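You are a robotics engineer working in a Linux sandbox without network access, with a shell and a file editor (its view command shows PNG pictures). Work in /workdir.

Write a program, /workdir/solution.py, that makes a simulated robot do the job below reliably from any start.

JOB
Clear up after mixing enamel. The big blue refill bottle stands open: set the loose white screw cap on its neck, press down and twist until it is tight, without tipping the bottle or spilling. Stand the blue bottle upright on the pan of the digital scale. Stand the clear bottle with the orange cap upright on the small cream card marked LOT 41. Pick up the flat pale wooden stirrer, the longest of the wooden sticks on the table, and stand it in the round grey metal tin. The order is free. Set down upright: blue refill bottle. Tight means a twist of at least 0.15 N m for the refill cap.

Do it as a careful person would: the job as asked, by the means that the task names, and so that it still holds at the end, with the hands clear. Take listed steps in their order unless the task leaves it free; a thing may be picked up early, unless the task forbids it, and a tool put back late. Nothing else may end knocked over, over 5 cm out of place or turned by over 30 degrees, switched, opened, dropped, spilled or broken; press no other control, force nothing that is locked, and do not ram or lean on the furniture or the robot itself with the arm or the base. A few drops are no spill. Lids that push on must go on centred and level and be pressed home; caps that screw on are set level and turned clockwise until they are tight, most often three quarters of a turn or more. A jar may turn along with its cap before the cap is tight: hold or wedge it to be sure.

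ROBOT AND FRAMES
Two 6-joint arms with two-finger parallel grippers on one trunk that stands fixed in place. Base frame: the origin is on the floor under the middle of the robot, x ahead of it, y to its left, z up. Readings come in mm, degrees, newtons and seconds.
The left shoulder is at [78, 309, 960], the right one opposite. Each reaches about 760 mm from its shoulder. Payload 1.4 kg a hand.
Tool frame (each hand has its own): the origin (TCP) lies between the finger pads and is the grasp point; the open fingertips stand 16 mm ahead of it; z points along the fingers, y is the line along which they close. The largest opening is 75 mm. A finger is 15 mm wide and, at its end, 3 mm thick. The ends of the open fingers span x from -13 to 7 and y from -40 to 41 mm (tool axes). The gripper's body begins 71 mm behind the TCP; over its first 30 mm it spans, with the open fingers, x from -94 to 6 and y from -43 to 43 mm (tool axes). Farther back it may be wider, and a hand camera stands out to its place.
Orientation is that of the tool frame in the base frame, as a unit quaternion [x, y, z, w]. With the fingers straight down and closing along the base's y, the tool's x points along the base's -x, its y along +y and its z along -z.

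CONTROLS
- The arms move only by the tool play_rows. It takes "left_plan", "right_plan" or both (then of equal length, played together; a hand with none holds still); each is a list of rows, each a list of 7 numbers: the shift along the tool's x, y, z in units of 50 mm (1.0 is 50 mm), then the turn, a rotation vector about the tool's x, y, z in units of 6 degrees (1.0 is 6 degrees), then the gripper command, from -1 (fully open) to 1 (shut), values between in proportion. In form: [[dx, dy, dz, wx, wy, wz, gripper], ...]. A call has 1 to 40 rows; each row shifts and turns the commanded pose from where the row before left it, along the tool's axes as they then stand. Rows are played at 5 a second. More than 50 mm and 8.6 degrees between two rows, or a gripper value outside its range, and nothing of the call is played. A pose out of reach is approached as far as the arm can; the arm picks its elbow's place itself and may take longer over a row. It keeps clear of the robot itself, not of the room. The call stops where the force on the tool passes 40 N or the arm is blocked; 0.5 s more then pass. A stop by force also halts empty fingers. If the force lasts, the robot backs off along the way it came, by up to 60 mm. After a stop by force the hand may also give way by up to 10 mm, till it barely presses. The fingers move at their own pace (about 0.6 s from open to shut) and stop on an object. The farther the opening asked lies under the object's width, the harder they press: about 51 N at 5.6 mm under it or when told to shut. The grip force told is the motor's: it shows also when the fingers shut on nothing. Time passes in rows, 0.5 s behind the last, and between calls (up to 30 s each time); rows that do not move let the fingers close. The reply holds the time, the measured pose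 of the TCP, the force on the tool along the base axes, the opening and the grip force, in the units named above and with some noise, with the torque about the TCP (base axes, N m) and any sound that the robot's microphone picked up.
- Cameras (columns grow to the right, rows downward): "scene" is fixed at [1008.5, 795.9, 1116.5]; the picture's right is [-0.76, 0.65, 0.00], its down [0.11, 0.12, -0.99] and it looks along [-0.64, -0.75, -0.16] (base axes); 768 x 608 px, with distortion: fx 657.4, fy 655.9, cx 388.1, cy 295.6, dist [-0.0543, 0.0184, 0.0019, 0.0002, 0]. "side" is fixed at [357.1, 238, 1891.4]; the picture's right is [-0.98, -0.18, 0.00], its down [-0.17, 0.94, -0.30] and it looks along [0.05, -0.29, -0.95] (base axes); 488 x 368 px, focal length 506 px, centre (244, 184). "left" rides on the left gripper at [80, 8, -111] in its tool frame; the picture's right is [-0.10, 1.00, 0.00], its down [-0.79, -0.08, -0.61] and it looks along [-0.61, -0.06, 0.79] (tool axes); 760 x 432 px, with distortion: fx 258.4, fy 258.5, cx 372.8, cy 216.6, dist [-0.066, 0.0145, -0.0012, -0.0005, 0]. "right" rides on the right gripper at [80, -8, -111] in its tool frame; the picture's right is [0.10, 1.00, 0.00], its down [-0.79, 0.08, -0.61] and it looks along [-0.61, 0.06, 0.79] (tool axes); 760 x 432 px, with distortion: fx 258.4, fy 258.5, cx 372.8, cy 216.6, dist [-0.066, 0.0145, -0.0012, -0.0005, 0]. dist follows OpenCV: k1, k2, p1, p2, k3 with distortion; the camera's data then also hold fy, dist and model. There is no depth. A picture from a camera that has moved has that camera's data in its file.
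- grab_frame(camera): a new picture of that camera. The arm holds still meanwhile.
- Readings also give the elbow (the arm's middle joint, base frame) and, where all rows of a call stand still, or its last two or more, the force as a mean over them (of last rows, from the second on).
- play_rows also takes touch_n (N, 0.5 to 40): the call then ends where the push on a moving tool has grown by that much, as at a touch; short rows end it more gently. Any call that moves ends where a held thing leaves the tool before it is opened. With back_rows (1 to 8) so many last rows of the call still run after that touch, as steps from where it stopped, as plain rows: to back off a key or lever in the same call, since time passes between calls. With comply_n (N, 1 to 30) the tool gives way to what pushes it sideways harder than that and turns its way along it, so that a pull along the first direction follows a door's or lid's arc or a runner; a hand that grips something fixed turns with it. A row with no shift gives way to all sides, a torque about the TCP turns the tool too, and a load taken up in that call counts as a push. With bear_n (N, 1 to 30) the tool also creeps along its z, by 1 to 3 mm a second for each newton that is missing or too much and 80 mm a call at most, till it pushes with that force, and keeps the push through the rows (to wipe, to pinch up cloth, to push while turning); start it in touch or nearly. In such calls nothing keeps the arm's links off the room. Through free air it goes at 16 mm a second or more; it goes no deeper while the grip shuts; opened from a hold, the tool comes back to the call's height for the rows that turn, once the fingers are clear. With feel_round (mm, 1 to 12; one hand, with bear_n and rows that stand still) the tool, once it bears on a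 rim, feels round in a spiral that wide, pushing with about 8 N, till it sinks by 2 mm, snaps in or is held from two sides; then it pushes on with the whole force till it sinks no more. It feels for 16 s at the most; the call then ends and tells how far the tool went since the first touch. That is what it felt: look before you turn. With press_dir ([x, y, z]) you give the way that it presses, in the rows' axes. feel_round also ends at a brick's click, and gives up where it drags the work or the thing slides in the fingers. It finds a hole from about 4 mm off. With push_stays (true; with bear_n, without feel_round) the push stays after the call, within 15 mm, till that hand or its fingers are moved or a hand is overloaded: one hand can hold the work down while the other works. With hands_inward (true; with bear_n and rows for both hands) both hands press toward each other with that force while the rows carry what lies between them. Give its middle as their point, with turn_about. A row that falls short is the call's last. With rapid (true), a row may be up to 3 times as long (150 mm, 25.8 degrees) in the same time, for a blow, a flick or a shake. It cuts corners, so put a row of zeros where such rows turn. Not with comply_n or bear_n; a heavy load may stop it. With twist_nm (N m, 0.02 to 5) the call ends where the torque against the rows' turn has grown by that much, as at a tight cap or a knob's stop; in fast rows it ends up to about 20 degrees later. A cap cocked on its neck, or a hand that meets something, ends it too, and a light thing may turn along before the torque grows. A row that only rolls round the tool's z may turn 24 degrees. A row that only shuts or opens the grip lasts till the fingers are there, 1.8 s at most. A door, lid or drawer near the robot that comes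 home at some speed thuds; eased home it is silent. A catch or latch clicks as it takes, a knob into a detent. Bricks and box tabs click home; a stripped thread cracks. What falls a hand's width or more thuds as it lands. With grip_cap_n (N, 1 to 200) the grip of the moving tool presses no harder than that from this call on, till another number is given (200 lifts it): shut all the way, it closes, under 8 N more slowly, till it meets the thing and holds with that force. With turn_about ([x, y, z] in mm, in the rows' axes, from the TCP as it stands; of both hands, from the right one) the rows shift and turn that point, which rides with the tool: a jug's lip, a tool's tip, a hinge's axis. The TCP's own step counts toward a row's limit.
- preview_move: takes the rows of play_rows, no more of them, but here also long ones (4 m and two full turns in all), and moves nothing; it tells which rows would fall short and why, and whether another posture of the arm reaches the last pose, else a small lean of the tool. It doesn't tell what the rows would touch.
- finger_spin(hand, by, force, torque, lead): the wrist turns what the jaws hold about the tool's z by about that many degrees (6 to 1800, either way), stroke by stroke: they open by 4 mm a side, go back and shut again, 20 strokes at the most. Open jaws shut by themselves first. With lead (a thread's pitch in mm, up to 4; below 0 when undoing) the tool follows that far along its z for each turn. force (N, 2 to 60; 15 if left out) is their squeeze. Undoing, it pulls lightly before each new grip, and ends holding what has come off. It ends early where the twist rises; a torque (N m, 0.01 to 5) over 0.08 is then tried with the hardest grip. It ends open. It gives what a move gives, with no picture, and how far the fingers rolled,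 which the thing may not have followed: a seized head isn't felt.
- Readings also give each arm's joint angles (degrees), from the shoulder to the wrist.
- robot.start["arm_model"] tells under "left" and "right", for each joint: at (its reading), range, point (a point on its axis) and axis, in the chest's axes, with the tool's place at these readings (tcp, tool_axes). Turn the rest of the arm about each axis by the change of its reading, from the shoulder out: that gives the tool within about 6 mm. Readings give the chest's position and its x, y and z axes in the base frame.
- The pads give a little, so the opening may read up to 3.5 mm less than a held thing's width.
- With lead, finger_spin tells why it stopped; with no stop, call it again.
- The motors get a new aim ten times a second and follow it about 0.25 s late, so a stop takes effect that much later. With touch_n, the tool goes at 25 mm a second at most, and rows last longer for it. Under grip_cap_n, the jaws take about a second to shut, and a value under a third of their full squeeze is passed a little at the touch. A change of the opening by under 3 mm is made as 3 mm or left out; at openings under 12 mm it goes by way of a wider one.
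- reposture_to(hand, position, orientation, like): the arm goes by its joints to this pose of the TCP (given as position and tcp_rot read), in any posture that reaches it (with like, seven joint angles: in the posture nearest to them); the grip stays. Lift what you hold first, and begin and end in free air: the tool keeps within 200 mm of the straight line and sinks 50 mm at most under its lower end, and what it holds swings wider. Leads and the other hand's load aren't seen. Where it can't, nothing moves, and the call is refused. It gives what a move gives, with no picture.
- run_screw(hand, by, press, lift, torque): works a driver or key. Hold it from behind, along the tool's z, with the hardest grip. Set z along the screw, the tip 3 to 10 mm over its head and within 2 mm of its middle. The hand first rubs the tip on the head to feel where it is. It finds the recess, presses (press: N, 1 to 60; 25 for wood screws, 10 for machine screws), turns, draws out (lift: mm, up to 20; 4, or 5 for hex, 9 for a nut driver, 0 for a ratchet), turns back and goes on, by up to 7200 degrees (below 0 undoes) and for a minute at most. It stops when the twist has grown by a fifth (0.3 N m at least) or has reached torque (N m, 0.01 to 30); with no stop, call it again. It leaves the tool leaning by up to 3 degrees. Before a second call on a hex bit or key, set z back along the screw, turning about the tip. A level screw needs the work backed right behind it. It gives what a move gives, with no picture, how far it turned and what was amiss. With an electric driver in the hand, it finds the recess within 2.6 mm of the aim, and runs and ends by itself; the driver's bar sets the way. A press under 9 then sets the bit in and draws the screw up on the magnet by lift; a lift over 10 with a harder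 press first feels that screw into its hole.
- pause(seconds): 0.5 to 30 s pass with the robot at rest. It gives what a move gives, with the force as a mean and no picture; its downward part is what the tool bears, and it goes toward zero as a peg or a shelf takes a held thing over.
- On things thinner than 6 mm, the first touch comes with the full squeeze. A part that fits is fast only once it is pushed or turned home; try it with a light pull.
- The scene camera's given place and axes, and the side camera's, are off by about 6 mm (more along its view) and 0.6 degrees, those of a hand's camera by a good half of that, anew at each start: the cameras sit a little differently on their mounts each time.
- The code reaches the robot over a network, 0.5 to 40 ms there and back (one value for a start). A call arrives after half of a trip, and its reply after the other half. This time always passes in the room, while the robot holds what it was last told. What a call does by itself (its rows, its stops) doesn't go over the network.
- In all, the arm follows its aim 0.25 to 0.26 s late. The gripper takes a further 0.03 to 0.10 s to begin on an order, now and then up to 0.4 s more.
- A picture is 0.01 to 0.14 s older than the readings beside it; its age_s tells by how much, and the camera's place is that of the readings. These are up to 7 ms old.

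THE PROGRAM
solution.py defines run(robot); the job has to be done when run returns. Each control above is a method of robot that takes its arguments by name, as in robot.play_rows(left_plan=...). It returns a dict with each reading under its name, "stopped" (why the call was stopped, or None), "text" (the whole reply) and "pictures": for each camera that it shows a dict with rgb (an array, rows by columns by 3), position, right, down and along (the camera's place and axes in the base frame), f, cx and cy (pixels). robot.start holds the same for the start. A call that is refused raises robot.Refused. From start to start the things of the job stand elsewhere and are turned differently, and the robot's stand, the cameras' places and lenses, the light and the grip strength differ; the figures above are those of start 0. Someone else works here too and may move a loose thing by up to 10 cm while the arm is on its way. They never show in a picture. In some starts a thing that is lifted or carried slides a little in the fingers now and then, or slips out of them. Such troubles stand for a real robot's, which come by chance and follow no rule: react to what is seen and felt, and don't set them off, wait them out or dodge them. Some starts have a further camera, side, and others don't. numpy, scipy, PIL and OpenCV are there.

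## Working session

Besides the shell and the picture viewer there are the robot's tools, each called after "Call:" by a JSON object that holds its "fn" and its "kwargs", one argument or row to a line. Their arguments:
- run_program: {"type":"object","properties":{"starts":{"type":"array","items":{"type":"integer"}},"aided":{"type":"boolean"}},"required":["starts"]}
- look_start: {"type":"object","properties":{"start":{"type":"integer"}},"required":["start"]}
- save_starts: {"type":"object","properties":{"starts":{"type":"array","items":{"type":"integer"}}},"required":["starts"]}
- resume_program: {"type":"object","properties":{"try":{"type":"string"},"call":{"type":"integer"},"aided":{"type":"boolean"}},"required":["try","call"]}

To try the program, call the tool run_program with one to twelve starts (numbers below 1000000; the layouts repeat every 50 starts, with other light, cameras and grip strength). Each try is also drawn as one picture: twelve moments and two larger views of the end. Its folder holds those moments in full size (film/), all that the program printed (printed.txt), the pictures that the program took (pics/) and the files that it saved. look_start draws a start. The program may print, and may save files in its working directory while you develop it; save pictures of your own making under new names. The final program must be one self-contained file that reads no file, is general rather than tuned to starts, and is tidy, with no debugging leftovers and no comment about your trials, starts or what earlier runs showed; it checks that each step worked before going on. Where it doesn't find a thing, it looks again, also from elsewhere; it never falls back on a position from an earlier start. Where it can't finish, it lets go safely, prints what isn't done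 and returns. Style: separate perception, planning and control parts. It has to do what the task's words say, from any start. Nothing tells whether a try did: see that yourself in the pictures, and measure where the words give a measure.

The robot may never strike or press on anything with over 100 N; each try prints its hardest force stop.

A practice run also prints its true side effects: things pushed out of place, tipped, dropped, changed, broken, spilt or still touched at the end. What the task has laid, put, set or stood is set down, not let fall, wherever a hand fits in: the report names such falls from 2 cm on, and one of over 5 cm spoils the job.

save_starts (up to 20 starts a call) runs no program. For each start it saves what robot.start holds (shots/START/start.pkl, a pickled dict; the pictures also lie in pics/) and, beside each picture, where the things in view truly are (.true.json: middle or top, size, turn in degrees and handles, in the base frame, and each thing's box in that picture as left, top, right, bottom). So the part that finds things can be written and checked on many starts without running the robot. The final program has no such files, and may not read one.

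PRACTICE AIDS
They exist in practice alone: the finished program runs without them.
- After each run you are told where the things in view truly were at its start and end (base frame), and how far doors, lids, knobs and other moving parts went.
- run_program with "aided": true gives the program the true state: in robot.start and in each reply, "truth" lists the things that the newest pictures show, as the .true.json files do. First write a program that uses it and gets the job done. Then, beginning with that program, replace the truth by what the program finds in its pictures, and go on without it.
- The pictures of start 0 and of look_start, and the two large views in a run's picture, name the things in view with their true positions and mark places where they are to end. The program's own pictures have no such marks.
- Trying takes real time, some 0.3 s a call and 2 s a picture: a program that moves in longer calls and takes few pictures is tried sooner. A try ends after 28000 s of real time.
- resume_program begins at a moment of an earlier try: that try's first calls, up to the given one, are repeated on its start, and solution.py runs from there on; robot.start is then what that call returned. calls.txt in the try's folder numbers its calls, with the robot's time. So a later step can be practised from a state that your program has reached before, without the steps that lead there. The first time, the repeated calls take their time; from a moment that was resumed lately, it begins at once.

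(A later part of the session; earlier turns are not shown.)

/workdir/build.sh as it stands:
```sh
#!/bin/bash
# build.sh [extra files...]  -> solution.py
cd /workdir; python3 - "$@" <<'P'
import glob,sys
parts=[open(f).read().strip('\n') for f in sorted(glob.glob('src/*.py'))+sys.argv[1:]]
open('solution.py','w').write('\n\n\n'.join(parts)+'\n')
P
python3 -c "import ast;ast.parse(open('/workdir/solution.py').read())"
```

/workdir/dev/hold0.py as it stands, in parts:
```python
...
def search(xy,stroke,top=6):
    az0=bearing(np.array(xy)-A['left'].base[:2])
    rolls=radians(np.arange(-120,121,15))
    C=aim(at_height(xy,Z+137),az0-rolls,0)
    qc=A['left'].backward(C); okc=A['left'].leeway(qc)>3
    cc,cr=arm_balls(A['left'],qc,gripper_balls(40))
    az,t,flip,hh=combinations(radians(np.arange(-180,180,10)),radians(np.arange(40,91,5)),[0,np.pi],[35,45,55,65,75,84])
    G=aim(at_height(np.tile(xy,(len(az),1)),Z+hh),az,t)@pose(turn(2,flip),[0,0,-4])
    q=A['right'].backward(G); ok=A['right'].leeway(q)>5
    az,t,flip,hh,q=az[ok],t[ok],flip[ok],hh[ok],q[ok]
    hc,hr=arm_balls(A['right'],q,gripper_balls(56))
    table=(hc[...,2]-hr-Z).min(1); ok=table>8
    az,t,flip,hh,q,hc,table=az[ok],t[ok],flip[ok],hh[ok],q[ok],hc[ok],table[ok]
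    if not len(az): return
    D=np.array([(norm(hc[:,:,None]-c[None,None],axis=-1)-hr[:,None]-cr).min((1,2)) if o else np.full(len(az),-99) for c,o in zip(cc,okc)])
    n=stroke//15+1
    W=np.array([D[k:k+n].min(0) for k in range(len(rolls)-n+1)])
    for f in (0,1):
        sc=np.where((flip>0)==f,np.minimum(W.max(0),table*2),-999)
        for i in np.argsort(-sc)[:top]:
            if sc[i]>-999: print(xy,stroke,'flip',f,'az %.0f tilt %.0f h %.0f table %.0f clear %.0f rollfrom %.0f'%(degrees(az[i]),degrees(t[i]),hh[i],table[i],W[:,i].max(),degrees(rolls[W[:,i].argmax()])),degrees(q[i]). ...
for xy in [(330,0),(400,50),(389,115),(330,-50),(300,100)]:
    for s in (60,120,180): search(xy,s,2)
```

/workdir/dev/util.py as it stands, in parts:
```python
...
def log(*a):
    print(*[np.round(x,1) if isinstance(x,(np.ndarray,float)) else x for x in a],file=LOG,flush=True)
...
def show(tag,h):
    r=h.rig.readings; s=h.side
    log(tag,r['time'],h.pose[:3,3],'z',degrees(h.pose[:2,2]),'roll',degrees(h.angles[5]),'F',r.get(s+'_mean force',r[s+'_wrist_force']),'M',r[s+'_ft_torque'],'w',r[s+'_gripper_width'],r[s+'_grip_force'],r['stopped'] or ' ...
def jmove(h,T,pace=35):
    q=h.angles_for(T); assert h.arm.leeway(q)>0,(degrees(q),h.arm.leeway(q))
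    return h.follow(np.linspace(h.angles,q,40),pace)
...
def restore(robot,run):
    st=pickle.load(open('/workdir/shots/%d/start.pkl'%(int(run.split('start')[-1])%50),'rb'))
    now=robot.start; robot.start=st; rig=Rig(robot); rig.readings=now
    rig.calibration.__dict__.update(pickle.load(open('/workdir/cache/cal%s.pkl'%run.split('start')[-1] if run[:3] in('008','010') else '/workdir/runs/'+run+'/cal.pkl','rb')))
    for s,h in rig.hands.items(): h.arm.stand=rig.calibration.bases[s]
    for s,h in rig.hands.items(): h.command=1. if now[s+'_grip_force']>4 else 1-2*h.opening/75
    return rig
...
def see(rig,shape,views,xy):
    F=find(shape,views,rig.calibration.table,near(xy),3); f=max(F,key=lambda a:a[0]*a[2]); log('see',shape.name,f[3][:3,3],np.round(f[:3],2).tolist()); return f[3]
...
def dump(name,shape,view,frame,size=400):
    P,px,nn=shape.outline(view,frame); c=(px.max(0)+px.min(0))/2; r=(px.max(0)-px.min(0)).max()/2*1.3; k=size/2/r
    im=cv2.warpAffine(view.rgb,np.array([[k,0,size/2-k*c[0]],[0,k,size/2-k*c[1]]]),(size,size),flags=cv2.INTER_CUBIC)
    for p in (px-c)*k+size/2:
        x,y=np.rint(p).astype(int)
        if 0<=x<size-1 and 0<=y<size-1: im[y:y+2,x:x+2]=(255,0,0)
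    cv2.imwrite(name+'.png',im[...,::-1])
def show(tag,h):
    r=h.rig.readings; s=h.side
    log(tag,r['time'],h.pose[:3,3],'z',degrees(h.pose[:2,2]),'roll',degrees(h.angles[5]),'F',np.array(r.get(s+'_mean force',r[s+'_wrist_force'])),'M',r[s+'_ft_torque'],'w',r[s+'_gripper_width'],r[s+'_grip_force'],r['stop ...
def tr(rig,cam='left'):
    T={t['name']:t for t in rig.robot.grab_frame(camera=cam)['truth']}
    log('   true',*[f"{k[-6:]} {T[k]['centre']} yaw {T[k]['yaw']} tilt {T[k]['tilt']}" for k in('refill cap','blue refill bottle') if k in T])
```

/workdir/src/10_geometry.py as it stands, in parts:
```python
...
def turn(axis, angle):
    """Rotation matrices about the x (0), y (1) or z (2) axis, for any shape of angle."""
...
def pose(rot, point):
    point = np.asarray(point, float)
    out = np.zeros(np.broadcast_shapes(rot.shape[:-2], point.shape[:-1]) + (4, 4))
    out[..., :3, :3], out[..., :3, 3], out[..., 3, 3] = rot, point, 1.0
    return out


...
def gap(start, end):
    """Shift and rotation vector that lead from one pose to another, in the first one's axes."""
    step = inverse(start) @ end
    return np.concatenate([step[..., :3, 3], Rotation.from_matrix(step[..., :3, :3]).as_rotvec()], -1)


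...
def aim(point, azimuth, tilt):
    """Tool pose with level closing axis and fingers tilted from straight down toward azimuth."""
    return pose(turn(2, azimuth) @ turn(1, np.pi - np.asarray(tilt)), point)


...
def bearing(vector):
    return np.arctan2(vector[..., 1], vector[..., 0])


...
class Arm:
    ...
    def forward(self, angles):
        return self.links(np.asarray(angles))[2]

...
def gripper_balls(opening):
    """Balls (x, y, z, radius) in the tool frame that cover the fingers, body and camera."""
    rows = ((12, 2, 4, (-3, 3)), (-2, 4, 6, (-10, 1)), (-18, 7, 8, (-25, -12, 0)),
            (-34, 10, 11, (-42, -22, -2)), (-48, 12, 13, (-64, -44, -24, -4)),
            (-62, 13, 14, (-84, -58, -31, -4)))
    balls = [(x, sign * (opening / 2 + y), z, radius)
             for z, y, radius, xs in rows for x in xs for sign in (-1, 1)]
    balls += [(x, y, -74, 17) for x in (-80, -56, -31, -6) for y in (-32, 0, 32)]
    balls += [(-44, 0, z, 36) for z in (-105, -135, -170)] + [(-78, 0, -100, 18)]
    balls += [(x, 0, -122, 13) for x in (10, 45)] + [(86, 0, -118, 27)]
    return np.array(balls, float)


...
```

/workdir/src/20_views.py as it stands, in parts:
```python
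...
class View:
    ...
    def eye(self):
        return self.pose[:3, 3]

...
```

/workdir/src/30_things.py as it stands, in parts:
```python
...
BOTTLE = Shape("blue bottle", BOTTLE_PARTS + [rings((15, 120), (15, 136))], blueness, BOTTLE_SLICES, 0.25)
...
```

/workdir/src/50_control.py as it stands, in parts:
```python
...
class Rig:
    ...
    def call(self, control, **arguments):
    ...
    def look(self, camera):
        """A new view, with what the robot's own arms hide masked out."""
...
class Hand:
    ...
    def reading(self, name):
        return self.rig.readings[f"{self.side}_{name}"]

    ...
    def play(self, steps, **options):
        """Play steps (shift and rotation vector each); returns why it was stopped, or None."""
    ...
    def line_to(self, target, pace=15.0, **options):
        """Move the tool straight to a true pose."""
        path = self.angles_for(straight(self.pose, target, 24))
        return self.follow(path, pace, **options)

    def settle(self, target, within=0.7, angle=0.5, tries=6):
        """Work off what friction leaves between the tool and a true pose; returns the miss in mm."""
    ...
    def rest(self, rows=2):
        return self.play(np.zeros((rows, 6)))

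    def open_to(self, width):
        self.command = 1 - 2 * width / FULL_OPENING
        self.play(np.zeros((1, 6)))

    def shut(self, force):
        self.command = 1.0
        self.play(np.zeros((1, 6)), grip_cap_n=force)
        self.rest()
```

View /workdir/view/a.png

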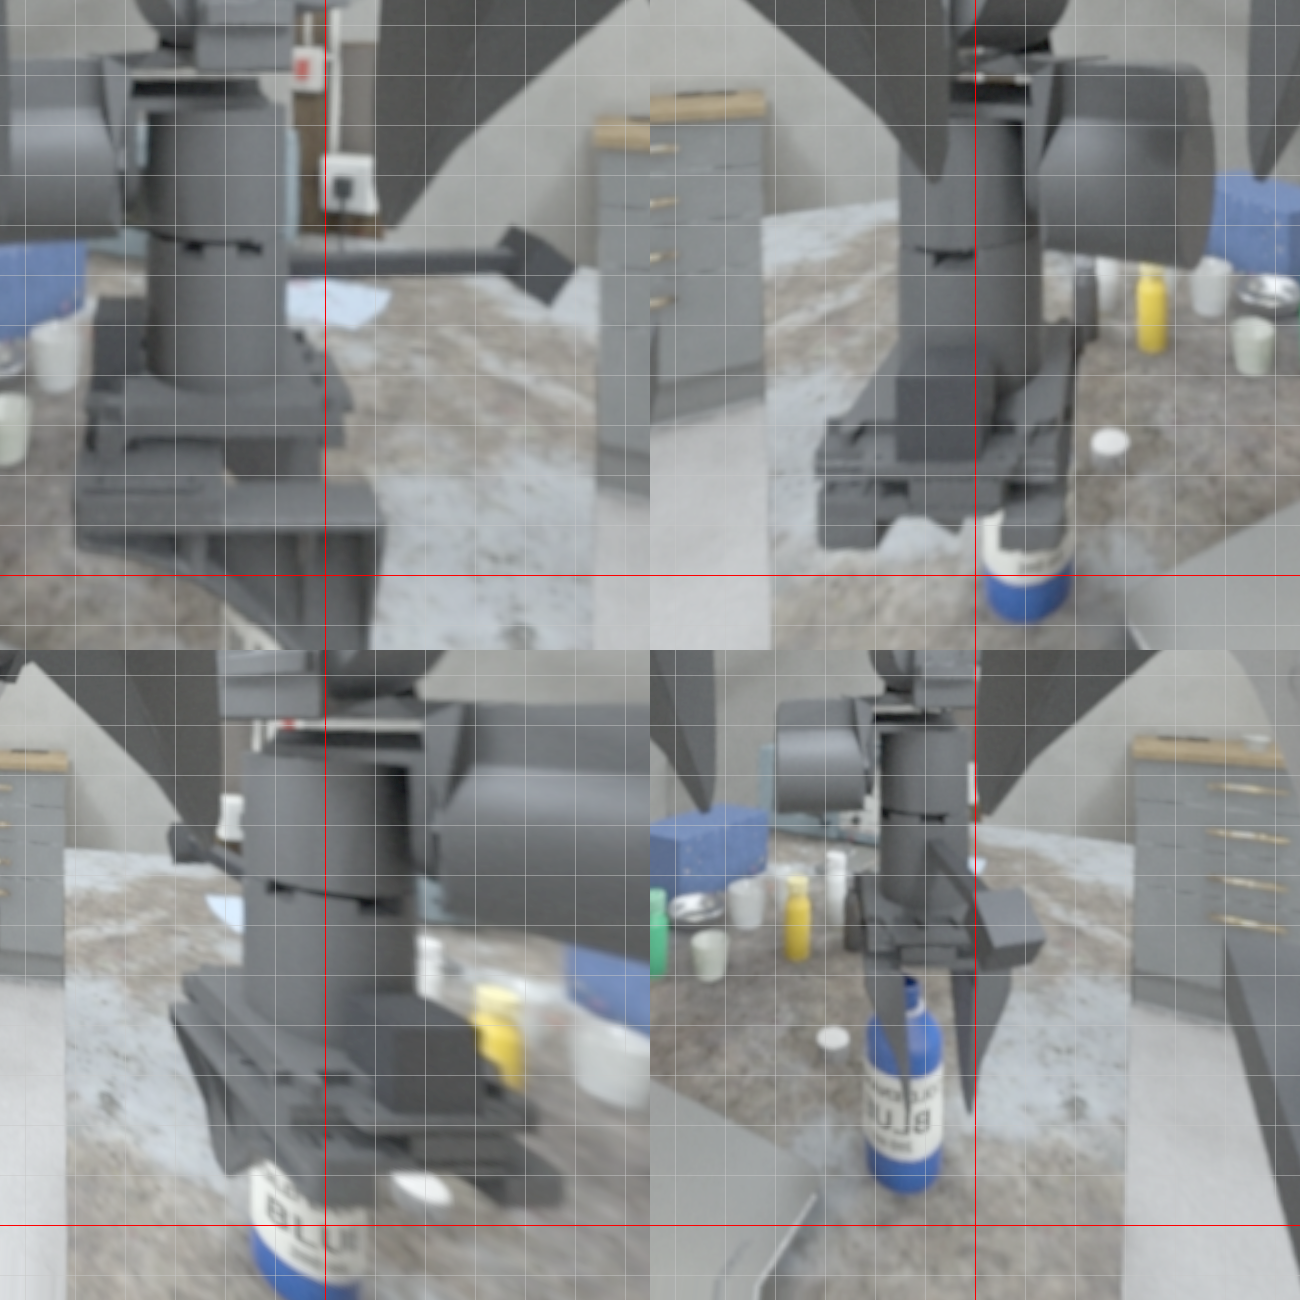

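```bash
cd /workdir && python3 - <<'E'
s=open('src/10_geometry.py').read()
s=s.replace("balls += [(x, 0, -122, 13) for x in (10, 45)] + [(86, 0, -118, 27)]","balls += [(x, 0, -124, 10) for x in (0, 20, 40, 60)] + [(85, y, -121, 17) for y in (-9, 9)]")
open('src/10_geometry.py','w').write(s)
s=open('dev/hold0.py').read()
s=s.replace("[35,45,55,65,75,84]","[55,60,65,70,75,80,84]").replace("[0,0,-4]","[0,0,-5]").replace("for f in (0,1)","for f in (1,)").replace("[(330,0),(400,50),(389,115),(330,-50),(300,100)]","[(330,0),(400,50),(300,100)]").replace("search(xy,s,2)","search(xy,s,4)").replace('table*2','table*1.3')
open('dev/hold0.py','w').write(s)
E
OMP_NUM_THREADS=1 python3 dev/hold0.py
```

```text
(330, 0) 60 flip 1 az -10 tilt 60 h 70 table 17 clear 21 rollfrom -75 [  73.   40.  106.   21.   59. -104.]
(330, 0) 60 flip 1 az -30 tilt 60 h 70 table 17 clear 21 rollfrom -45 [ 72.  55.  75.  70.  58. -66.]
(330, 0) 60 flip 1 az -20 tilt 60 h 70 table 17 clear 21 rollfrom -60 [ 73.  47.  91.  47.  60. -84.]
(330, 0) 60 flip 1 az -20 tilt 70 h 84 table 14 clear 23 rollfrom -120 [ 74.  51.  89.  51.  70. -79.]
(330, 0) 120 flip 1 az -10 tilt 70 h 84 table 14 clear 18 rollfrom -120 [  74.   43.  108.   12.   69. -108.]
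(330, 0) 120 flip 1 az -20 tilt 70 h 84 table 14 clear 17 rollfrom -120 [ 74.  51.  89.  51.  70. -79.]
(330, 0) 120 flip 1 az -30 tilt 70 h 84 table 14 clear 17 rollfrom -120 [ 73.  61.  69.  82.  66. -56.]
(330, 0) 120 flip 1 az -10 tilt 65 h 75 table 13 clear 18 rollfrom -105 [  73.   42.  107.   17.   64. -105.]
(330, 0) 180 flip 1 az -10 tilt 70 h 84 table 14 clear 18 rollfrom -120 [  74.   43.  108.   12.   69. -108.]
(330, 0) 180 flip 1 az -20 tilt 70 h 84 table 14 clear 17 rollfrom -120 [ 74.  51.  89.  51.  70. -79.]
(330, 0) 180 flip 1 az -30 tilt 70 h 84 table 14 clear 17 rollfrom -120 [ 73.  61.  69.  82.  66. -56.]
(330, 0) 180 flip 1 az -10 tilt 70 h 80 table 10 clear 21 rollfrom -120 [  74.   44.  108.   12.   69. -108.]
(400, 50) 60 flip 1 az -30 tilt 60 h 70 table 17 clear 21 rollfrom -45 [ 66.  67.  49.  74.  59. -78.]
(400, 50) 60 flip 1 az -20 tilt 60 h 70 table 17 clear 21 rollfrom -45 [ 66.  56.  72.  45.  60. -98.]
(400, 50) 60 flip 1 az -20 tilt 70 h 84 table 14 clear 23 rollfrom 15 [ 67.  58.  73.  41.  70. -99.]
(400, 50) 60 flip 1 az -30 tilt 70 h 84 table 14 clear 23 rollfrom 30 [ 67.  72.  43.  83.  69. -71.]
(400, 50) 120 flip 1 az -30 tilt 70 h 84 table 14 clear 17 rollfrom -105 [ 67.  72.  43.  83.  69. -71.]
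(400, 50) 120 flip 1 az -20 tilt 70 h 84 table 14 clear 17 rollfrom -120 [ 67.  58.  73.  41.  70. -99.]
(400, 50) 120 flip 1 az -20 tilt 65 h 75 table 13 clear 19 rollfrom -75 [ 67.  57.  72.  43.  65. -98.]
(400, 50) 120 flip 1 az -30 tilt 65 h 75 table 13 clear 19 rollfrom -60 [ 67.  70.  47.  77.  64. -75.]
(400, 50) 180 flip 1 az -30 tilt 70 h 84 table 14 clear 17 rollfrom -105 [ 67.  72.  43.  83.  69. -71.]
(400, 50) 180 flip 1 az -20 tilt 70 h 84 table 14 clear 17 rollfrom -120 [ 67.  58.  73.  41.  70. -99.]
(400, 50) 180 flip 1 az -20 tilt 70 h 80 table 10 clear 21 rollfrom -105 [ 67.  59.  73.  40.  70. -99.]
(400, 50) 180 flip 1 az -30 tilt 70 h 80 table 10 clear 21 rollfrom -105 [ 67.  73.  43.  82.  69. -71.]
(300, 100) 60 flip 1 az 0 tilt 60 h 70 table 17 clear 21 rollfrom -75 [  80.   48.   90.   25.   59. -109.]
(300, 100) 60 flip 1 az -20 tilt 60 h 70 table 17 clear 21 rollfrom -45 [ 80.  67.  51.  80.  58. -70.]
(300, 100) 60 flip 1 az -10 tilt 60 h 70 table 17 clear 21 rollfrom -60 [ 80.  56.  72.  52.  60. -89.]
(300, 100) 60 flip 1 az -20 tilt 70 h 84 table 14 clear 23 rollfrom 15 [ 81.  73.  43.  92.  67. -61.]
(300, 100) 120 flip 1 az -20 tilt 70 h 84 table 14 clear 17 rollfrom -120 [ 81.  73.  43.  92.  67. -61.]
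(300, 100) 120 flip 1 az -10 tilt 70 h 84 table 14 clear 17 rollfrom -120 [ 81.  59.  71.  54.  70. -86.]
(300, 100) 120 flip 1 az -10 tilt 65 h 75 table 13 clear 19 rollfrom -90 [ 81.  58.  72.  53.  65. -88.]
(300, 100) 120 flip 1 az 0 tilt 65 h 75 table 13 clear 19 rollfrom -105 [  81.   49.   91.   20.   63. -111.]
(300, 100) 180 flip 1 az -20 tilt 70 h 84 table 14 clear 17 rollfrom -120 [ 81.  73.  43.  92.  67. -61.]
(300, 100) 180 flip 1 az -10 tilt 70 h 84 table 14 clear 17 rollfrom -120 [ 81.  59.  71.  54.  70. -86.]
(300, 100) 180 flip 1 az -10 tilt 70 h 80 table 10 clear 21 rollfrom -120 [ 81.  59.  71.  53.  70. -86.]
(300, 100) 180 flip 1 az -20 tilt 70 h 80 table 10 clear 21 rollfrom -120 [ 81.  74.  42.  91.  67. -61.]
```

```bash
cd /workdir && tail -3 runs/013_start5/calls.txt; cat > dev/e7.py <<'E'
def run(robot):
    rig=restore(robot,'008_start5')
    h=rig.hands['left']; r=rig.hands['right']; Z=rig.calibration.table
    v=rig.look('right'); B=see(rig,BOTTLE,[v],h.pose[:2,3])[:2,3]; rig.look('left'); log(h.pose[:3,3])
    def hold(back,az=-15,t=68,hh=82,flip=np.pi): return aim([*B,Z+hh],radians(az),radians(t))@pose(turn(2,flip),[0,0,-back])
    r.line_to(hold(30)); r.settle(hold(30)); v=rig.look('right');  B=see(rig,BOTTLE,[v],h.pose[:2,3])[:2,3]
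    r.line_to(hold(5)); log(r.settle(hold(5))); show('at',r); tr(rig,'right')
    r.shut(20); show('shut',r); tr(rig,'right'); robot.grab_frame(camera='scene')
    az=bearing(B-h.arm.base[:2]); total=0
    for k in range(4):
        h.open_to(42); z=h.pose[2,3]
        G=aim([*B,z],az+radians(80),0)
        h.line_to(G); log(h.settle(G)); show('back',h); h.shut(40); show('grip',h); tr(rig,'right')
        for i in range(10):
            st=h.play(np.tile([0,0,0,0,0,radians(5)],(3,1)),bear_n=8,twist_nm=0.3); show('turn',h); 
            tr(rig,'right')
            if st: break
        if st: break
    log(rig.readings['text'])
E
./build.sh dev/util.py dev/e7.py
```

```text
111 119.3 s grab_frame
112 119.3 s grab_frame
113 119.3 s preview_move
```

Call:
{"fn": "resume_program", "kwargs": {
  "try": "013_start5",
  "call": 113,
  "aided": true
}}

```text
start 5: the program ran to its end; ended at 185 s after 73 calls; force stops 0; side effects: refill blue is still touched; refill blue/cap is still touched; picture: runs/015_start5/film.png
truly, at the start (base frame, mm): blue refill bottle middle [389.0, 115.0, 826.0], turned -7.0 degrees; digital scale pan top [512.0, -20.0, 778.0], turned 90.0 degrees; hardener bottle middle [320.0, -344.0, 814.0], turned 28.0 degrees; lot card middle [403.0, -207.0, 760.0], turned -13.0 degrees; wooden stirrer middle [520.0, -330.0, 762.0], turned 90.0 degrees; stick tin middle [539.0, -212.0, 795.0], turned 121.0 degrees; bottle cap middle [320.0, -344.0, 864.0], turned 28.0 degrees; bottle cap middle [565.0, 380.0, 852.0], turned 90.0 degrees; refill cap middle [490.0, 190.0, 768.0], turned 90.0 degrees; black enamel bottle middle [565.0, 380.0, 808.0], turned 90.0 degrees; bottle cap middle [620.0, 325.0, 852.0], turned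 90.0 degrees; yellow enamel bottle middle [620.0, 325.0, 808.0], turned 90.0 degrees; bottle cap middle [625.0, 435.0, 852.0], turned 90.0 degrees; digital scale middle [530.0, -20.0, 769.0], turned 90.0 degrees; white enamel bottle middle [625.0, 435.0, 808.0], turned 90.0 degrees; cigarette butt middle [625.0, -390.0, 767.0], turned -20.0 degrees
truly, at the end (base frame, mm): blue refill bottle middle [386.0, 115.0, 827.0], turned -6.0 degrees; digital scale pan top [512.0, -20.0, 778.0], turned 90.0 degrees; hardener bottle middle [320.0, -344.0, 814.0], turned 28.0 degrees; lot card middle [403.0, -207.0, 760.0], turned -13.0 degrees; wooden stirrer middle [520.0, -330.0, 762.0], turned 90.0 degrees; stick tin middle [539.0, -212.0, 795.0], turned 121.0 degrees; refill cap middle [386.0, 115.0, 889.0], turned -155.0 degrees; digital scale middle [530.0, -20.0, 769.0], turned 90.0 degrees; digital scale tare button middle [616.0, 35.0, 779.0], slid to -0.0 (shut 0.0, open 2.0); bottle cap middle [620.0, 325.0, 852.0], turned 90.0 degrees; yellow enamel bottle middle [620.0, 325.0, 808.0], turned 90.0 degrees; bottle cap middle [565.0, 380.0, 852.0], turned 90.0 degrees; black enamel bottle middle [565.0, 380.0, 808.0], turned 90.0 degrees; used mixing cup middle [687.0, 239.0, 780.0], turned 90.0 degrees; spray button middle [734.0, 137.0, 861.0], slid to -0.0 (shut 0.0, open 5.0); thinner spray bottle middle [734.0, 137.0, 805.0], turned 30.0 degrees
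truly, parts that move: digital scale tare button slides from 0 (shut) to 2 (open) mm: -0 at the start, -0 to -0 on the way, -0 at the end; spray button slides from 0 (shut) to 5 (open) mm: -0 at the start, -0 to -0 on the way, -0 at the end
```

```bash
cd /workdir && cat runs/015_start5/log.txt | cut -c1-220
```

```text
see blue bottle [380.7 113.1 760.7] [0.32, 0.71, 0.48]
[381.2 112.7 900.6]
see blue bottle [380.5 113.  760.7] [0.29, 0.82, 0.49]
2.8
at 132.1 [376.3 115.2 842. ] z [ 51.3 -13.5] roll -104.3 F [-0.1  5.4 -0.7] M [0.04, 0.05, -0.03] w 75.0 0.1 
   true ll cap [386.0, 114.0, 892.0] yaw 75.0 tilt 0 bottle [386.0, 114.0, 827.0] yaw -7.0 tilt 0
shut 134.8 [376.1 115.1 840.8] z [ 51.3 -13.5] roll -104.1 F [ 0.4 -3.2 -0.2] M [0.0, -0.14, 0.03] w 55.2 20.1 
   true ll cap [386.0, 115.0, 891.0] yaw 75.0 tilt 0 bottle [386.0, 115.0, 827.0] yaw -7.0 tilt 0
0.7
back 143.5 [380.3 113.2 899.1] z [0.1 0.2] roll -76.5 F [ 3.4 -2.1  0.2] M [-0.03, 0.02, -0.06] w 41.5 0.0 
grip 145.5 [380.3 113.4 899. ] z [0.1 0.1] roll -76.5 F [ 1.3 -1.2 -0.2] M [0.06, -0.03, -0.03] w 28.5 35.8 
   true ll cap [386.0, 115.0, 892.0] yaw 75.0 tilt 0 bottle [386.0, 115.0, 827.0] yaw -7.0 tilt 0
turn 146.7 [378.9 113.7 898.3] z [ 0.5 -0.4] roll -63.2 F [-1.3  1.1  1.5] M [0.14, 0.1, 0.08] w 28.5 35.4 
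   true ll cap [385.0, 116.0, 892.0] yaw 62.0 tilt 1 bottle [386.0, 115.0, 827.0] yaw -7.0 tilt 1
turn 147.8 [378.9 114.1 897.6] z [ 0.7 -0.8] roll -49.4 F [-1.5  2.2  7.1] M [0.3, 0.19, 0.03] w 28.5 35.4 
   true ll cap [385.0, 117.0, 891.0] yaw 47.0 tilt 1 bottle [386.0, 116.0, 827.0] yaw -7.0 tilt 1
turn 149.1 [379.4 114.8 897. ] z [ 0.6 -0.8] roll -35.3 F [ 0.8 -1.6  8.5] M [0.29, 0.17, 0.01] w 28.5 35.3 
   true ll cap [385.0, 117.0, 891.0] yaw 31.0 tilt 1 bottle [386.0, 116.0, 827.0] yaw -7.0 tilt 1
turn 150.3 [379.5 114.7 896.7] z [ 0.7 -0.9] roll -21.9 F [-1.8  0.3  8.6] M [0.26, 0.19, 0.12] w 28.5 34.8 
   true ll cap [386.0, 116.0, 891.0] yaw 17.0 tilt 1 bottle [386.0, 116.0, 827.0] yaw -7.0 tilt 1
turn 151.4 [379.4 114.8 896.5] z [ 0.9 -0.8] roll -8.6 F [-3.5  1.5  9.8] M [0.16, 0.21, 0.07] w 28.5 34.8 
   true ll cap [385.0, 116.0, 891.0] yaw 2.0 tilt 1 bottle [386.0, 116.0, 827.0] yaw -7.0 tilt 1
turn 152.6 [380.3 115.2 896.2] z [ 0.6 -0.8] roll 4.9 F [-1.2  0.  11. ] M [0.2, 0.14, 0.07] w 28.2 35.2 
   true ll cap [386.0, 116.0, 891.0] yaw -13.0 tilt 1 bottle [386.0, 115.0, 827.0] yaw -7.0 tilt 1
turn 153.7 [380.9 114.8 896.1] z [ 0.4 -0.5] roll 18.0 F [ 2.6 -3.7 13.4] M [0.16, 0.27, 0.08] w 28.2 35.3 
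   true ll cap [386.0, 115.0, 890.0] yaw -28.0 tilt 0 bottle [386.0, 115.0, 827.0] yaw -7.0 tilt 0
turn 154.8 [381.  114.7 896. ] z [ 0.5 -0.2] roll 31.9 F [ 2.7 -3.5 12. ] M [0.0, 0.26, 0.09] w 28.2 35.5 
   true ll cap [386.0, 115.0, 890.0] yaw -43.0 tilt 0 bottle [386.0, 115.0, 826.0] yaw -7.0 tilt 0
turn 156.0 [381.3 114.8 896. ] z [ 0.3 -0.1] roll 45.5 F [ 1.7 -2.  11.8] M [-0.14, 0.23, 0.13] w 28.2 35.8 
   true ll cap [386.0, 115.0, 890.0] yaw -58.0 tilt 0 bottle [386.0, 115.0, 827.0] yaw -7.0 tilt 0
turn 157.1 [381.2 114.6 895.8] z [ 0.5 -0.3] roll 59.4 F [ 0.7 -2.8 11.5] M [-0.11, 0.46, 0.09] w 28.2 34.8 
   true ll cap [386.0, 115.0, 890.0] yaw -73.0 tilt 0 bottle [386.0, 115.0, 826.0] yaw -7.0 tilt 0
0.4
back 174.6 [380.1 113.2 885.2] z [-0.1 -0.1] roll -76.7 F [ 1.1 -1.2 -1.9] M [0.01, -0.02, 0.01] w 41.5 0.1 
grip 176.6 [379.9 112.4 891.4] z [ 0.2 -0.5] roll -76.5 F [ 3.4 -1.5  2.6] M [0.2, 0.17, -0.03] w 29.0 35.0 
   true ll cap [386.0, 115.0, 890.0] yaw -73.0 tilt 0 bottle [386.0, 115.0, 827.0] yaw -6.0 tilt 0
turn 178.2 [378.4 112.3 890.1] z [ 0.3 -0.9] roll -63.9 F [-3.6  1.1  6.6] M [0.3, 0.28, 0.17] w 28.5 33.8 
   true ll cap [385.0, 115.0, 890.0] yaw -85.0 tilt 1 bottle [386.0, 115.0, 827.0] yaw -6.0 tilt 1
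turn 179.7 [378.  112.5 889.9] z [ 0.1 -1.2] roll -50.8 F [-3.7  2.2  9.7] M [0.36, 0.37, 0.25] w 28.8 34.1 
   true ll cap [385.0, 116.0, 890.0] yaw -100.0 tilt 1 bottle [386.0, 115.0, 827.0] yaw -6.0 tilt 1
turn 180.8 [377.9 113.3 889.9] z [ 0.4 -1.1] roll -36.2 F [-2.9  2.1  9.8] M [0.32, 0.26, 0.2] w 28.5 33.2 
   true ll cap [385.0, 116.0, 890.0] yaw -118.0 tilt 1 bottle [386.0, 115.0, 827.0] yaw -6.0 tilt 1
turn 182.4 [379.1 113.4 890.2] z [ 0.3 -0.9] roll -23.4 F [ 2.8 -2.9 12.3] M [0.64, 0.12, 0.34] w 28.5 33.7 
   true ll cap [387.0, 115.0, 889.0] yaw -133.0 tilt 0 bottle [387.0, 115.0, 827.0] yaw -6.0 tilt 0
turn 183.6 [379.2 114.6 890.1] z [ 0.4 -0.6] roll -8.6 F [-6.6  2.1  8.5] M [0.23, 0.0, 0.13] w 28.5 32.8 
   true ll cap [387.0, 115.0, 889.0] yaw -150.0 tilt 0 bottle [387.0, 115.0, 827.0] yaw -6.0 tilt 0
turn 184.7 [377.9 114.2 891.9] z [ 0.3 -0.5] roll -4.7 F [-0.6 -0.5  0. ] M [-0.02, 0.05, 0.02] w 28.5 32.9 stopped in row 3 (left hand): the torque grew by the amount asked; the commanded pose is now the measured one ('
   true ll cap [386.0, 115.0, 889.0] yaw -155.0 tilt 0 bottle [386.0, 115.0, 827.0] yaw -6.0 tilt 0
time: 184.7
left_position: [381.7, 109.7, 890.8]
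left_tcp_rot: [0.217, 0.976, -0.016, 0.022]
left_wrist_force: [-0.6, -0.5, 0.0]
left_ft_torque: [-0.02, 0.05, 0.02]
left_gripper_width: 28.5
left_grip_force: 32.9
left_joint angles: [29.7, 31.6, 0.0, 84.1, 61.3, 89.0, 4.7]
left_elbow: [196.9, 221.8, 1184.9]
right_position: [381.2, 121.7, 836.9]
right_tcp_rot: [0.841, -0.083, 0.53, 0.073]
right_wrist_force: [-0.4, -0.7, -0.1]
right_ft_torque: [-0.01, -0.09, -0.03]
right_gripper_width: 55.0
right_grip_force: 19.7
right_joint angles: [71.2, 64.3, 0.0, 71.6, 33.1, 154.2, -104.4]
right_elbow: [143.1, -56.1, 1075.0]
left joints allow a turn about the tool's z of: [120.0, -110.0]
chest position: [0.1, 0.1, 959.9]
chest axes: [[1.0, 0.0, 0.0], [0.0, 1.0, 0.0], [0.0, 0.0, 1.0]]
stopped in row 3 (left hand): the torque grew by the amount asked; the commanded pose is now the measured one
```

```bash
cd /workdir && grep -n "157\.\|145\.5" runs/015_start5/calls.txt; cat > dev/e8.py <<'E'
def run(robot):
    rig=restore(robot,'008_start5')
    h=rig.hands['left']; r=rig.hands['right']; Z=rig.calibration.table
    show('start',h); h.rest(3); show('rest',h)
    for k in range(4):
        h.play([[0,0,-3,0,0,0]]); show('up',h)
    B=h.pose[:2,3]
    az=bearing(B-h.arm.base[:2]); total=0
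    h.open_to(42); show('open',h)
    G=aim([*B,Z+136.5],az+radians(80),0)
    h.line_to(G); log(h.settle(G)); show('back',h); h.shut(50); show('grip',h); tr(rig,'right')
    for i in range(24):
        st=h.play(np.tile([0,0,0,0,0,radians(4)],(2,1)),bear_n=5); show('turn',h); log('      holder',r.reading('ft_torque'),r.reading('wrist_force'))
        tr(rig,'right')
        if st or h.reading('ft_torque')[2]>1.2: break
    log(rig.readings['text'])
E
./build.sh dev/util.py dev/e8.py
```

```text
141:141 145.5 s play_rows
142:142 145.5 s grab_frame
161:161 157.1 s play_rows
162:162 157.1 s grab_frame
```

Call:
{"fn": "resume_program", "kwargs": {
  "try": "015_start5",
  "call": 162,
  "aided": true
}}

```text
start 5: the program ran to its end; ended at 203 s after 65 calls; force stops 0; side effects: refill blue is still touched; refill blue/cap is still touched; picture: runs/016_start5/film.png
truly, at the start (base frame, mm): blue refill bottle middle [389.0, 115.0, 826.0], turned -7.0 degrees; digital scale pan top [512.0, -20.0, 778.0], turned 90.0 degrees; hardener bottle middle [320.0, -344.0, 814.0], turned 28.0 degrees; lot card middle [403.0, -207.0, 760.0], turned -13.0 degrees; wooden stirrer middle [520.0, -330.0, 762.0], turned 90.0 degrees; stick tin middle [539.0, -212.0, 795.0], turned 121.0 degrees; bottle cap middle [320.0, -344.0, 864.0], turned 28.0 degrees; bottle cap middle [565.0, 380.0, 852.0], turned 90.0 degrees; refill cap middle [490.0, 190.0, 768.0], turned 90.0 degrees; black enamel bottle middle [565.0, 380.0, 808.0], turned 90.0 degrees; bottle cap middle [620.0, 325.0, 852.0], turned 90.0 degrees; yellow enamel bottle middle [620.0, 325.0, 808.0], turned 90.0 degrees; bottle cap middle [625.0, 435.0, 852.0], turned 90.0 degrees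; digital scale middle [530.0, -20.0, 769.0], turned 90.0 degrees; white enamel bottle middle [625.0, 435.0, 808.0], turned 90.0 degrees; cigarette butt middle [625.0, -390.0, 767.0], turned -20.0 degrees
truly, at the end (base frame, mm): blue refill bottle middle [383.0, 114.0, 827.0], turned -47.0 degrees; digital scale pan top [512.0, -20.0, 778.0], turned 90.0 degrees; hardener bottle middle [320.0, -344.0, 814.0], turned 28.0 degrees; lot card middle [403.0, -207.0, 760.0], turned -13.0 degrees; wooden stirrer middle [520.0, -330.0, 762.0], turned 90.0 degrees; stick tin middle [539.0, -212.0, 795.0], turned 121.0 degrees; refill cap middle [383.0, 114.0, 889.0], turned 124.0 degrees; digital scale middle [530.0, -20.0, 769.0], turned 90.0 degrees; digital scale tare button middle [616.0, 35.0, 779.0], slid to -0.0 (shut 0.0, open 2.0); bottle cap middle [620.0, 325.0, 852.0], turned 90.0 degrees; yellow enamel bottle middle [620.0, 325.0, 808.0], turned 90.0 degrees; bottle cap middle [565.0, 380.0, 852.0], turned 90.0 degrees; black enamel bottle middle [565.0, 380.0, 808.0], turned 90.0 degrees; used mixing cup middle [687.0, 239.0, 780.0], turned 90.0 degrees; spray button middle [734.0, 137.0, 861.0], slid to -0.0 (shut 0.0, open 5.0); thinner spray bottle middle [734.0, 137.0, 805.0], turned 30.0 degrees
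truly, parts that move: digital scale tare button slides from 0 (shut) to 2 (open) mm: -0 at the start, -0 to -0 on the way, -0 at the end; spray button slides from 0 (shut) to 5 (open) mm: -0 at the start, -0 to -0 on the way, -0 at the end
```

```bash
cd /workdir && cat runs/016_start5/log.txt | cut -c1-260 | sed 's/true ll cap//; s/bottle//' | paste -sd' ' | sed 's/ turn/\nturn/g; s/ up/\nup/g; s/  */ /g' | cut -c1-330
```

```text
start 157.1 [381.8 114.3 895.5] z [ 0.5 -0.3] roll 59.4 F [ 1.9 -2.2 12.8] M [-0.11, 0.45, 0.1] w 28.2 34.7 ('taken', '') rest 158.2 [381.8 114.3 895.5] z [ 0.5 -0.3] roll 59.3 F [ 1.1 -2. 11.8] M [-0.08, 0.53, 0.08] w 28.2 35.0 
up 159.0 [381.8 114.6 895.7] z [ 0.4 -0.2] roll 59.4 F [-0.3 -0.8 9.7] M [-0.08, 0.45, 0.11] w 28.2 35.5 
up 159.7 [381.8 114.7 895.8] z [ 0.4 -0.2] roll 59.4 F [-1.4 -0.4 7.2] M [-0.06, 0.38, 0.07] w 28.2 34.9 
up 160.4 [381.6 114.3 896. ] z [ 0.4 -0.2] roll 59.4 F [-3.7 0.8 6.6] M [-0.09, 0.35, 0.1] w 28.2 35.3 
up 161.1 [381.7 114.6 896. ] z [ 0.5 -0.3] roll 59.6 F [-2.9 1. 4.7] M [-0.07, 0.22, 0.12] w 28.2 35.5 open 162.0 [385.5 113.2 889.3] z [0.8 0.1] roll 59.7 F [-1.6 0.7 1.8] M [0.01, 0.1, 0.08] w 42.2 0.0 1.1 back 177.8 [382.2 114.7 898.2] z [-0. -0.] roll -76.6 F [-5.8 2.3 -1. ] M [0.05, -0.06, 0.03] w 42.2 0.1 grip 179.6 [382.5
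turn 180.6 [381. 114.5 897.8] z [ 0.5 -0.8] roll -69.5 F [-3.7 2.6 0.5] M [0.21, 0.14, 0.09] w 28.5 51.7 holder [-0.04, 0.08, -0.02] [-0.4, 2.3, -0.4] [386.0, 116.0, 890.0] yaw -80.0 tilt 1 [386.0, 115.0, 827.0] yaw -7.0 tilt 0
turn 181.5 [381. 114.3 897.5] z [ 0.6 -0.7] roll -61.8 F [-4.3 2.8 2.5] M [0.16, 0.15, 0.1] w 28.5 52.1 holder [-0.03, 0.0, -0.06] [0.6, 2.5, -0.1] [385.0, 116.0, 890.0] yaw -89.0 tilt 1 [386.0, 115.0, 827.0] yaw -7.0 tilt 1
turn 182.4 [381.1 114.6 897.1] z [ 0.6 -1. ] roll -54.5 F [-4. 2.5 3.7] M [0.22, 0.13, 0.1] w 28.5 51.6 holder [-0.06, -0.03, -0.09] [0.1, 1.7, -0.1] [385.0, 116.0, 890.0] yaw -96.0 tilt 1 [386.0, 115.0, 827.0] yaw -7.0 tilt 1
turn 183.4 [381.2 115. 896.9] z [ 0.8 -1.2] roll -46.7 F [-5.2 1.4 4.5] M [0.3, 0.15, 0.07] w 28.5 51.6 holder [-0.11, -0.02, -0.04] [-0.2, 2.2, -0.1] [385.0, 116.0, 890.0] yaw -105.0 tilt 1 [386.0, 115.0, 827.0] yaw -7.0 tilt 1
turn 184.3 [381.3 114.6 896.6] z [ 0.7 -1.1] roll -39.6 F [-3.4 1.6 6.4] M [0.29, 0.16, 0.1] w 28.5 52.0 holder [-0.04, 0.04, 0.0] [-0.6, 2.5, -0.5] [385.0, 116.0, 890.0] yaw -112.0 tilt 1 [386.0, 116.0, 827.0] yaw -6.0 tilt 1
turn 185.3 [381.6 115.1 896.3] z [ 0.5 -1.1] roll -32.3 F [-8.7 3.2 5. ] M [0.29, -0.03, 0.12] w 28.5 52.5 holder [-0.05, 0.08, -0.07] [1.2, 4.7, -0.3] [385.0, 116.0, 890.0] yaw -120.0 tilt 1 [386.0, 116.0, 827.0] yaw -6.0 tilt 1
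turn 186.3 [381.8 114.5 896.4] z [ 0.7 -1.3] roll -25.1 F [-2.2 0.1 8. ] M [0.44, 0.23, 0.09] w 28.5 51.9 holder [-0.1, 0.04, -0.06] [-0.4, 2.6, 0.4] [385.0, 116.0, 890.0] yaw -129.0 tilt 1 [386.0, 116.0, 827.0] yaw -6.0 tilt 1
turn 187.2 [381.6 114.7 896.2] z [ 0.8 -1.1] roll -18.0 F [-3.7 1.6 6.6] M [0.24, 0.19, 0.07] w 28.5 52.3 holder [-0.02, 0.03, -0.01] [1.1, 2.8, 0.3] [385.0, 116.0, 889.0] yaw -136.0 tilt 1 [386.0, 116.0, 827.0] yaw -6.0 tilt 1
turn 188.2 [381.5 114.8 896.1] z [ 0.8 -1.2] roll -11.0 F [-3. 1.8 7.4] M [0.22, 0.21, 0.08] w 28.5 52.7 holder [-0.04, 0.01, 0.01] [-0.4, 1.9, 0.1] [385.0, 117.0, 889.0] yaw -144.0 tilt 1 [386.0, 116.0, 827.0] yaw -6.0 tilt 1
turn 189.2 [382.4 115. 896.1] z [ 0.5 -1. ] roll -3.7 F [-1.4 -1. 6.8] M [0.29, 0.12, 0.1] w 28.5 51.5 holder [-0.12, 0.0, -0.01] [0.5, 2.5, -0.3] [386.0, 116.0, 889.0] yaw -152.0 tilt 1 [386.0, 115.0, 827.0] yaw -6.0 tilt 1
turn 190.1 [382.4 114.3 895.7] z [ 0.4 -1.1] roll 3.4 F [-4.2 1.7 7.1] M [0.31, -0.01, 0.1] w 28.5 51.5 holder [-0.1, 0.03, -0.05] [0.4, 2.6, 0.2] [386.0, 116.0, 889.0] yaw -161.0 tilt 1 [386.0, 115.0, 827.0] yaw -6.0 tilt 1
turn 191.1 [382.7 114.1 896. ] z [ 0.3 -1. ] roll 10.4 F [ 3.1 -3.6 10.5] M [0.31, 0.14, 0.1] w 28.5 51.1 holder [-0.14, 0.0, -0.09] [0.7, 2.2, 0.7] [386.0, 116.0, 889.0] yaw -168.0 tilt 1 [386.0, 115.0, 827.0] yaw -6.0 tilt 1
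turn 192.0 [382.5 113.4 896. ] z [ 0.1 -0.8] roll 17.1 F [ 4.3 -3.4 10.1] M [0.26, 0.21, 0.26] w 28.5 52.2 holder [-0.13, 0.05, -0.12] [0.6, 1.8, 0.3] [386.0, 116.0, 889.0] yaw -176.0 tilt 1 [386.0, 115.0, 827.0] yaw -7.0 tilt 0
turn 192.9 [382.4 112.9 895.9] z [-0. -0.6] roll 23.8 F [ 2.3 -1.8 10.2] M [0.15, 0.15, 0.28] w 28.5 51.7 holder [-0.11, 0.06, -0.16] [-0.2, 2.2, 1.4] [386.0, 115.0, 889.0] yaw 177.0 tilt 0 [386.0, 115.0, 827.0] yaw -7.0 tilt 0
turn 193.9 [382.2 113.4 895.8] z [ 0.1 -0.7] roll 30.9 F [-1.6 0.1 7.5] M [0.27, 0.09, 0.36] w 28.5 52.4 holder [-0.06, 0.13, -0.24] [1.5, 2.2, -0.3] [386.0, 115.0, 889.0] yaw 169.0 tilt 0 [386.0, 115.0, 827.0] yaw -7.0 tilt 0
turn 194.8 [381.4 112.8 895.8] z [ 0.2 -0.9] roll 36.2 F [ 1.1 -2.8 8.6] M [0.32, 0.2, 0.67] w 28.5 51.8 holder [-0.21, 0.06, -0.57] [-0.3, 1.6, -0.2] [386.0, 115.0, 889.0] yaw 163.0 tilt 1 [386.0, 115.0, 827.0] yaw -8.0 tilt 0
turn 195.8 [379.9 113.1 895.5] z [-0.1 -0.7] roll 43.9 F [ 1. -3.6 9.1] M [0.21, -0.01, 0.42] w 28.5 52.3 holder [-0.15, 0.11, -0.32] [1.0, 3.5, -0.2] [384.0, 115.0, 889.0] yaw 154.0 tilt 0 [384.0, 115.0, 827.0] yaw -17.0 tilt 0
turn 196.7 [381.3 113.3 895.9] z [ 0.1 -0.6] roll 52.2 F [ 1. -3.4 9.7] M [0.2, 0.12, 0.47] w 28.5 52.0 holder [-0.13, 0.03, -0.3] [1.4, 2.1, 0.2] [385.0, 115.0, 888.0] yaw 146.0 tilt 0 [385.0, 115.0, 827.0] yaw -26.0 tilt 0
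turn 198.1 [381.3 112.5 895.7] z [ 0.2 -0.7] roll 58.2 F [ 0.2 -3.4 8.3] M [0.27, 0.33, 0.75] w 28.5 51.8 holder [-0.12, -0.04, -0.64] [0.7, -2.0, -0.6] [386.0, 115.0, 889.0] yaw 139.0 tilt 0 [386.0, 114.0, 827.0] yaw -32.0 tilt 0
turn 199.6 [380.3 112.5 895.6] z [-0. -0.8] roll 65.6 F [ 0.2 -4. 9.5] M [0.15, 0.11, 0.68] w 28.5 51.4 holder [-0.16, 0.09, -0.5] [1.2, 2.8, 0.3] [385.0, 114.0, 889.0] yaw 132.0 tilt 0 [385.0, 114.0, 827.0] yaw -40.0 tilt 0
turn 200.5 [378.6 113. 895.9] z [-0.4 -0.8] roll 72.4 F [-1. -4.4 8.3] M [0.34, 0.02, 0.93] w 28.5 51.7 holder [-0.3, 0.1, -0.87] [1.9, 3.0, -0.4] [383.0, 115.0, 889.0] yaw 125.0 tilt 0 [383.0, 115.0, 827.0] yaw -47.0 tilt 0
turn 201.5 [378.5 112.7 895.9] z [-0.2 -0.9] roll 79.5 F [ 1.3 -6. 9.7] M [0.06, 0.16, 1.06] w 28.5 51.9 holder [-0.28, 0.11, -1.02] [3.0, 2.7, 0.4] [383.0, 114.0, 889.0] yaw 124.0 tilt 0 [383.0, 114.0, 827.0] yaw -47.0 tilt 0
turn 202.4 [379.3 113.8 895.6] z [-0.3 -1. ] roll 87.9 F [ 0.1 -3.6 8.7] M [0.02, 0.13, 0.96] w 28.5 51.9 holder [-0.2, 0.17, -0.91] [1.1, 2.8, -0.4] [383.0, 114.0, 889.0] yaw 124.0 tilt 0 [383.0, 114.0, 827.0] yaw -47.0 tilt 0
turn 203.3 [378.9 113.6 895.4] z [-0.3 -1.1] roll 95.8 F [-0.5 -4.2 8. ] M [0.01, 0.24, 1.01] w 28.5 52.4 holder [-0.24, 0.19, -0.97] [2.5, 2.6, -0.4] [383.0, 114.0, 889.0] yaw 124.0 tilt 0 [383.0, 114.0, 827.0] yaw -47.0 tilt 0 time: 203.3 left_position: [381.2, 111.7, 896.3] left_tcp_rot: [0.914, 0.404, 0.0, 0.03] left_wrist_f
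turn about the tool's z of: [10.0, -230.0] chest position: [0.0, 0.1, 959.9] chest axes: [[1.0, 0.0, 0.0001], [0.0, 1.0, 0.0], [-0.0001, 0.0, 1.0]]
```

```bash
cd /workdir
cat > dev/e9.py <<'E'
def run(robot):
    rig=restore(robot,'008_start5'); out=[]
    for side,T in (('left',aim([400,120,950],radians(-25),radians(5))),('right',aim([600,-200,900],radians(10),radians(40)))):
        h=rig.hands[side]; jmove(h,T); h.rest()
        for j in range(6):
            q0=h.angles; d=0.
            st=radians(0.25 if j<3 else 0.4)
            for s in [1]*6+[-1]*12+[1]*6:
                e=np.eye(6)[j]; P=h.arm.forward(np.array([q0+e*d,q0+e*(d+s*st)])); d+=s*st
                h.play([gap(P[0],P[1])])
                out.append((side,j,d,h.angles,h.reading('position'),h.reading('wrist_force'),h.reading('ft_torque')))
    pickle.dump(out,open('fr.pkl','wb'))
E
./build.sh dev/util.py dev/e9.py
```

```text
(no output)
```

Call:
{"fn": "resume_program", "kwargs": {
  "try": "008_start5",
  "call": 46
}}

```text
start 5: the program ran to its end; ended at 276 s after 292 calls; force stops 0; side effects: none; picture: runs/017_start5/film.png
truly, at the start (base frame, mm): blue refill bottle middle [389.0, 115.0, 826.0], turned -7.0 degrees; digital scale pan top [512.0, -20.0, 778.0], turned 90.0 degrees; hardener bottle middle [320.0, -344.0, 814.0], turned 28.0 degrees; lot card middle [403.0, -207.0, 760.0], turned -13.0 degrees; wooden stirrer middle [520.0, -330.0, 762.0], turned 90.0 degrees; stick tin middle [539.0, -212.0, 795.0], turned 121.0 degrees; bottle cap middle [320.0, -344.0, 864.0], turned 28.0 degrees; bottle cap middle [565.0, 380.0, 852.0], turned 90.0 degrees; refill cap middle [490.0, 190.0, 768.0], turned 90.0 degrees; black enamel bottle middle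 [565.0, 380.0, 808.0], turned 90.0 degrees; bottle cap middle [620.0, 325.0, 852.0], turned 90.0 degrees; yellow enamel bottle middle [620.0, 325.0, 808.0], turned 90.0 degrees; bottle cap middle [625.0, 435.0, 852.0], turned 90.0 degrees; digital scale middle [530.0, -20.0, 769.0], turned 90.0 degrees; white enamel bottle middle [625.0, 435.0, 808.0], turned 90.0 degrees; cigarette butt middle [625.0, -390.0, 767.0], turned -20.0 degrees
truly, at the end (base frame, mm): blue refill bottle middle [389.0, 115.0, 826.0], turned -7.0 degrees; digital scale pan top [512.0, -20.0, 778.0], turned 90.0 degrees; hardener bottle middle [320.0, -344.0, 814.0], turned 28.0 degrees; lot card middle [403.0, -207.0, 760.0], turned -13.0 degrees; wooden stirrer middle [520.0, -330.0, 762.0], turned 90.0 degrees; stick tin middle [539.0, -212.0, 795.0], turned 121.0 degrees; refill cap middle [490.0, 190.0, 768.0], turned 90.0 degrees; cigarette butt middle [625.0, -390.0, 767.0], turned -20.0 degrees; digital scale middle [530.0, -20.0, 769.0], turned 90.0 degrees; lump of char middle [652.0, -395.0, 767.0], turned 90.0 degrees; lump of char middle [675.0, -398.0, 766.0], turned 130.0 degrees; black ashtray middle [671.0, -403.0, 774.0], turned 89.0 degrees; cardboard sheet middle [808.0, -133.0, 762.0], turned 90.0 degrees; twisted foil scrap middle [674.0, -412.0, 768.0], turned 90.0 degrees; lump of char middle [714.0, -398.0, 766.0], turned 170.0 degrees; digital scale tare button middle [616.0, 35.0, 779.0], slid to -0.0 (shut 0.0, open 2.0)
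truly, parts that move: digital scale tare button slides from 0 (shut) to 2 (open) mm: -0 at the start, -0 to -0 on the way, -0 at the end; spray button slides from 0 (shut) to 5 (open) mm: -0 at the start, -0 to -0 on the way, -0 at the end
```

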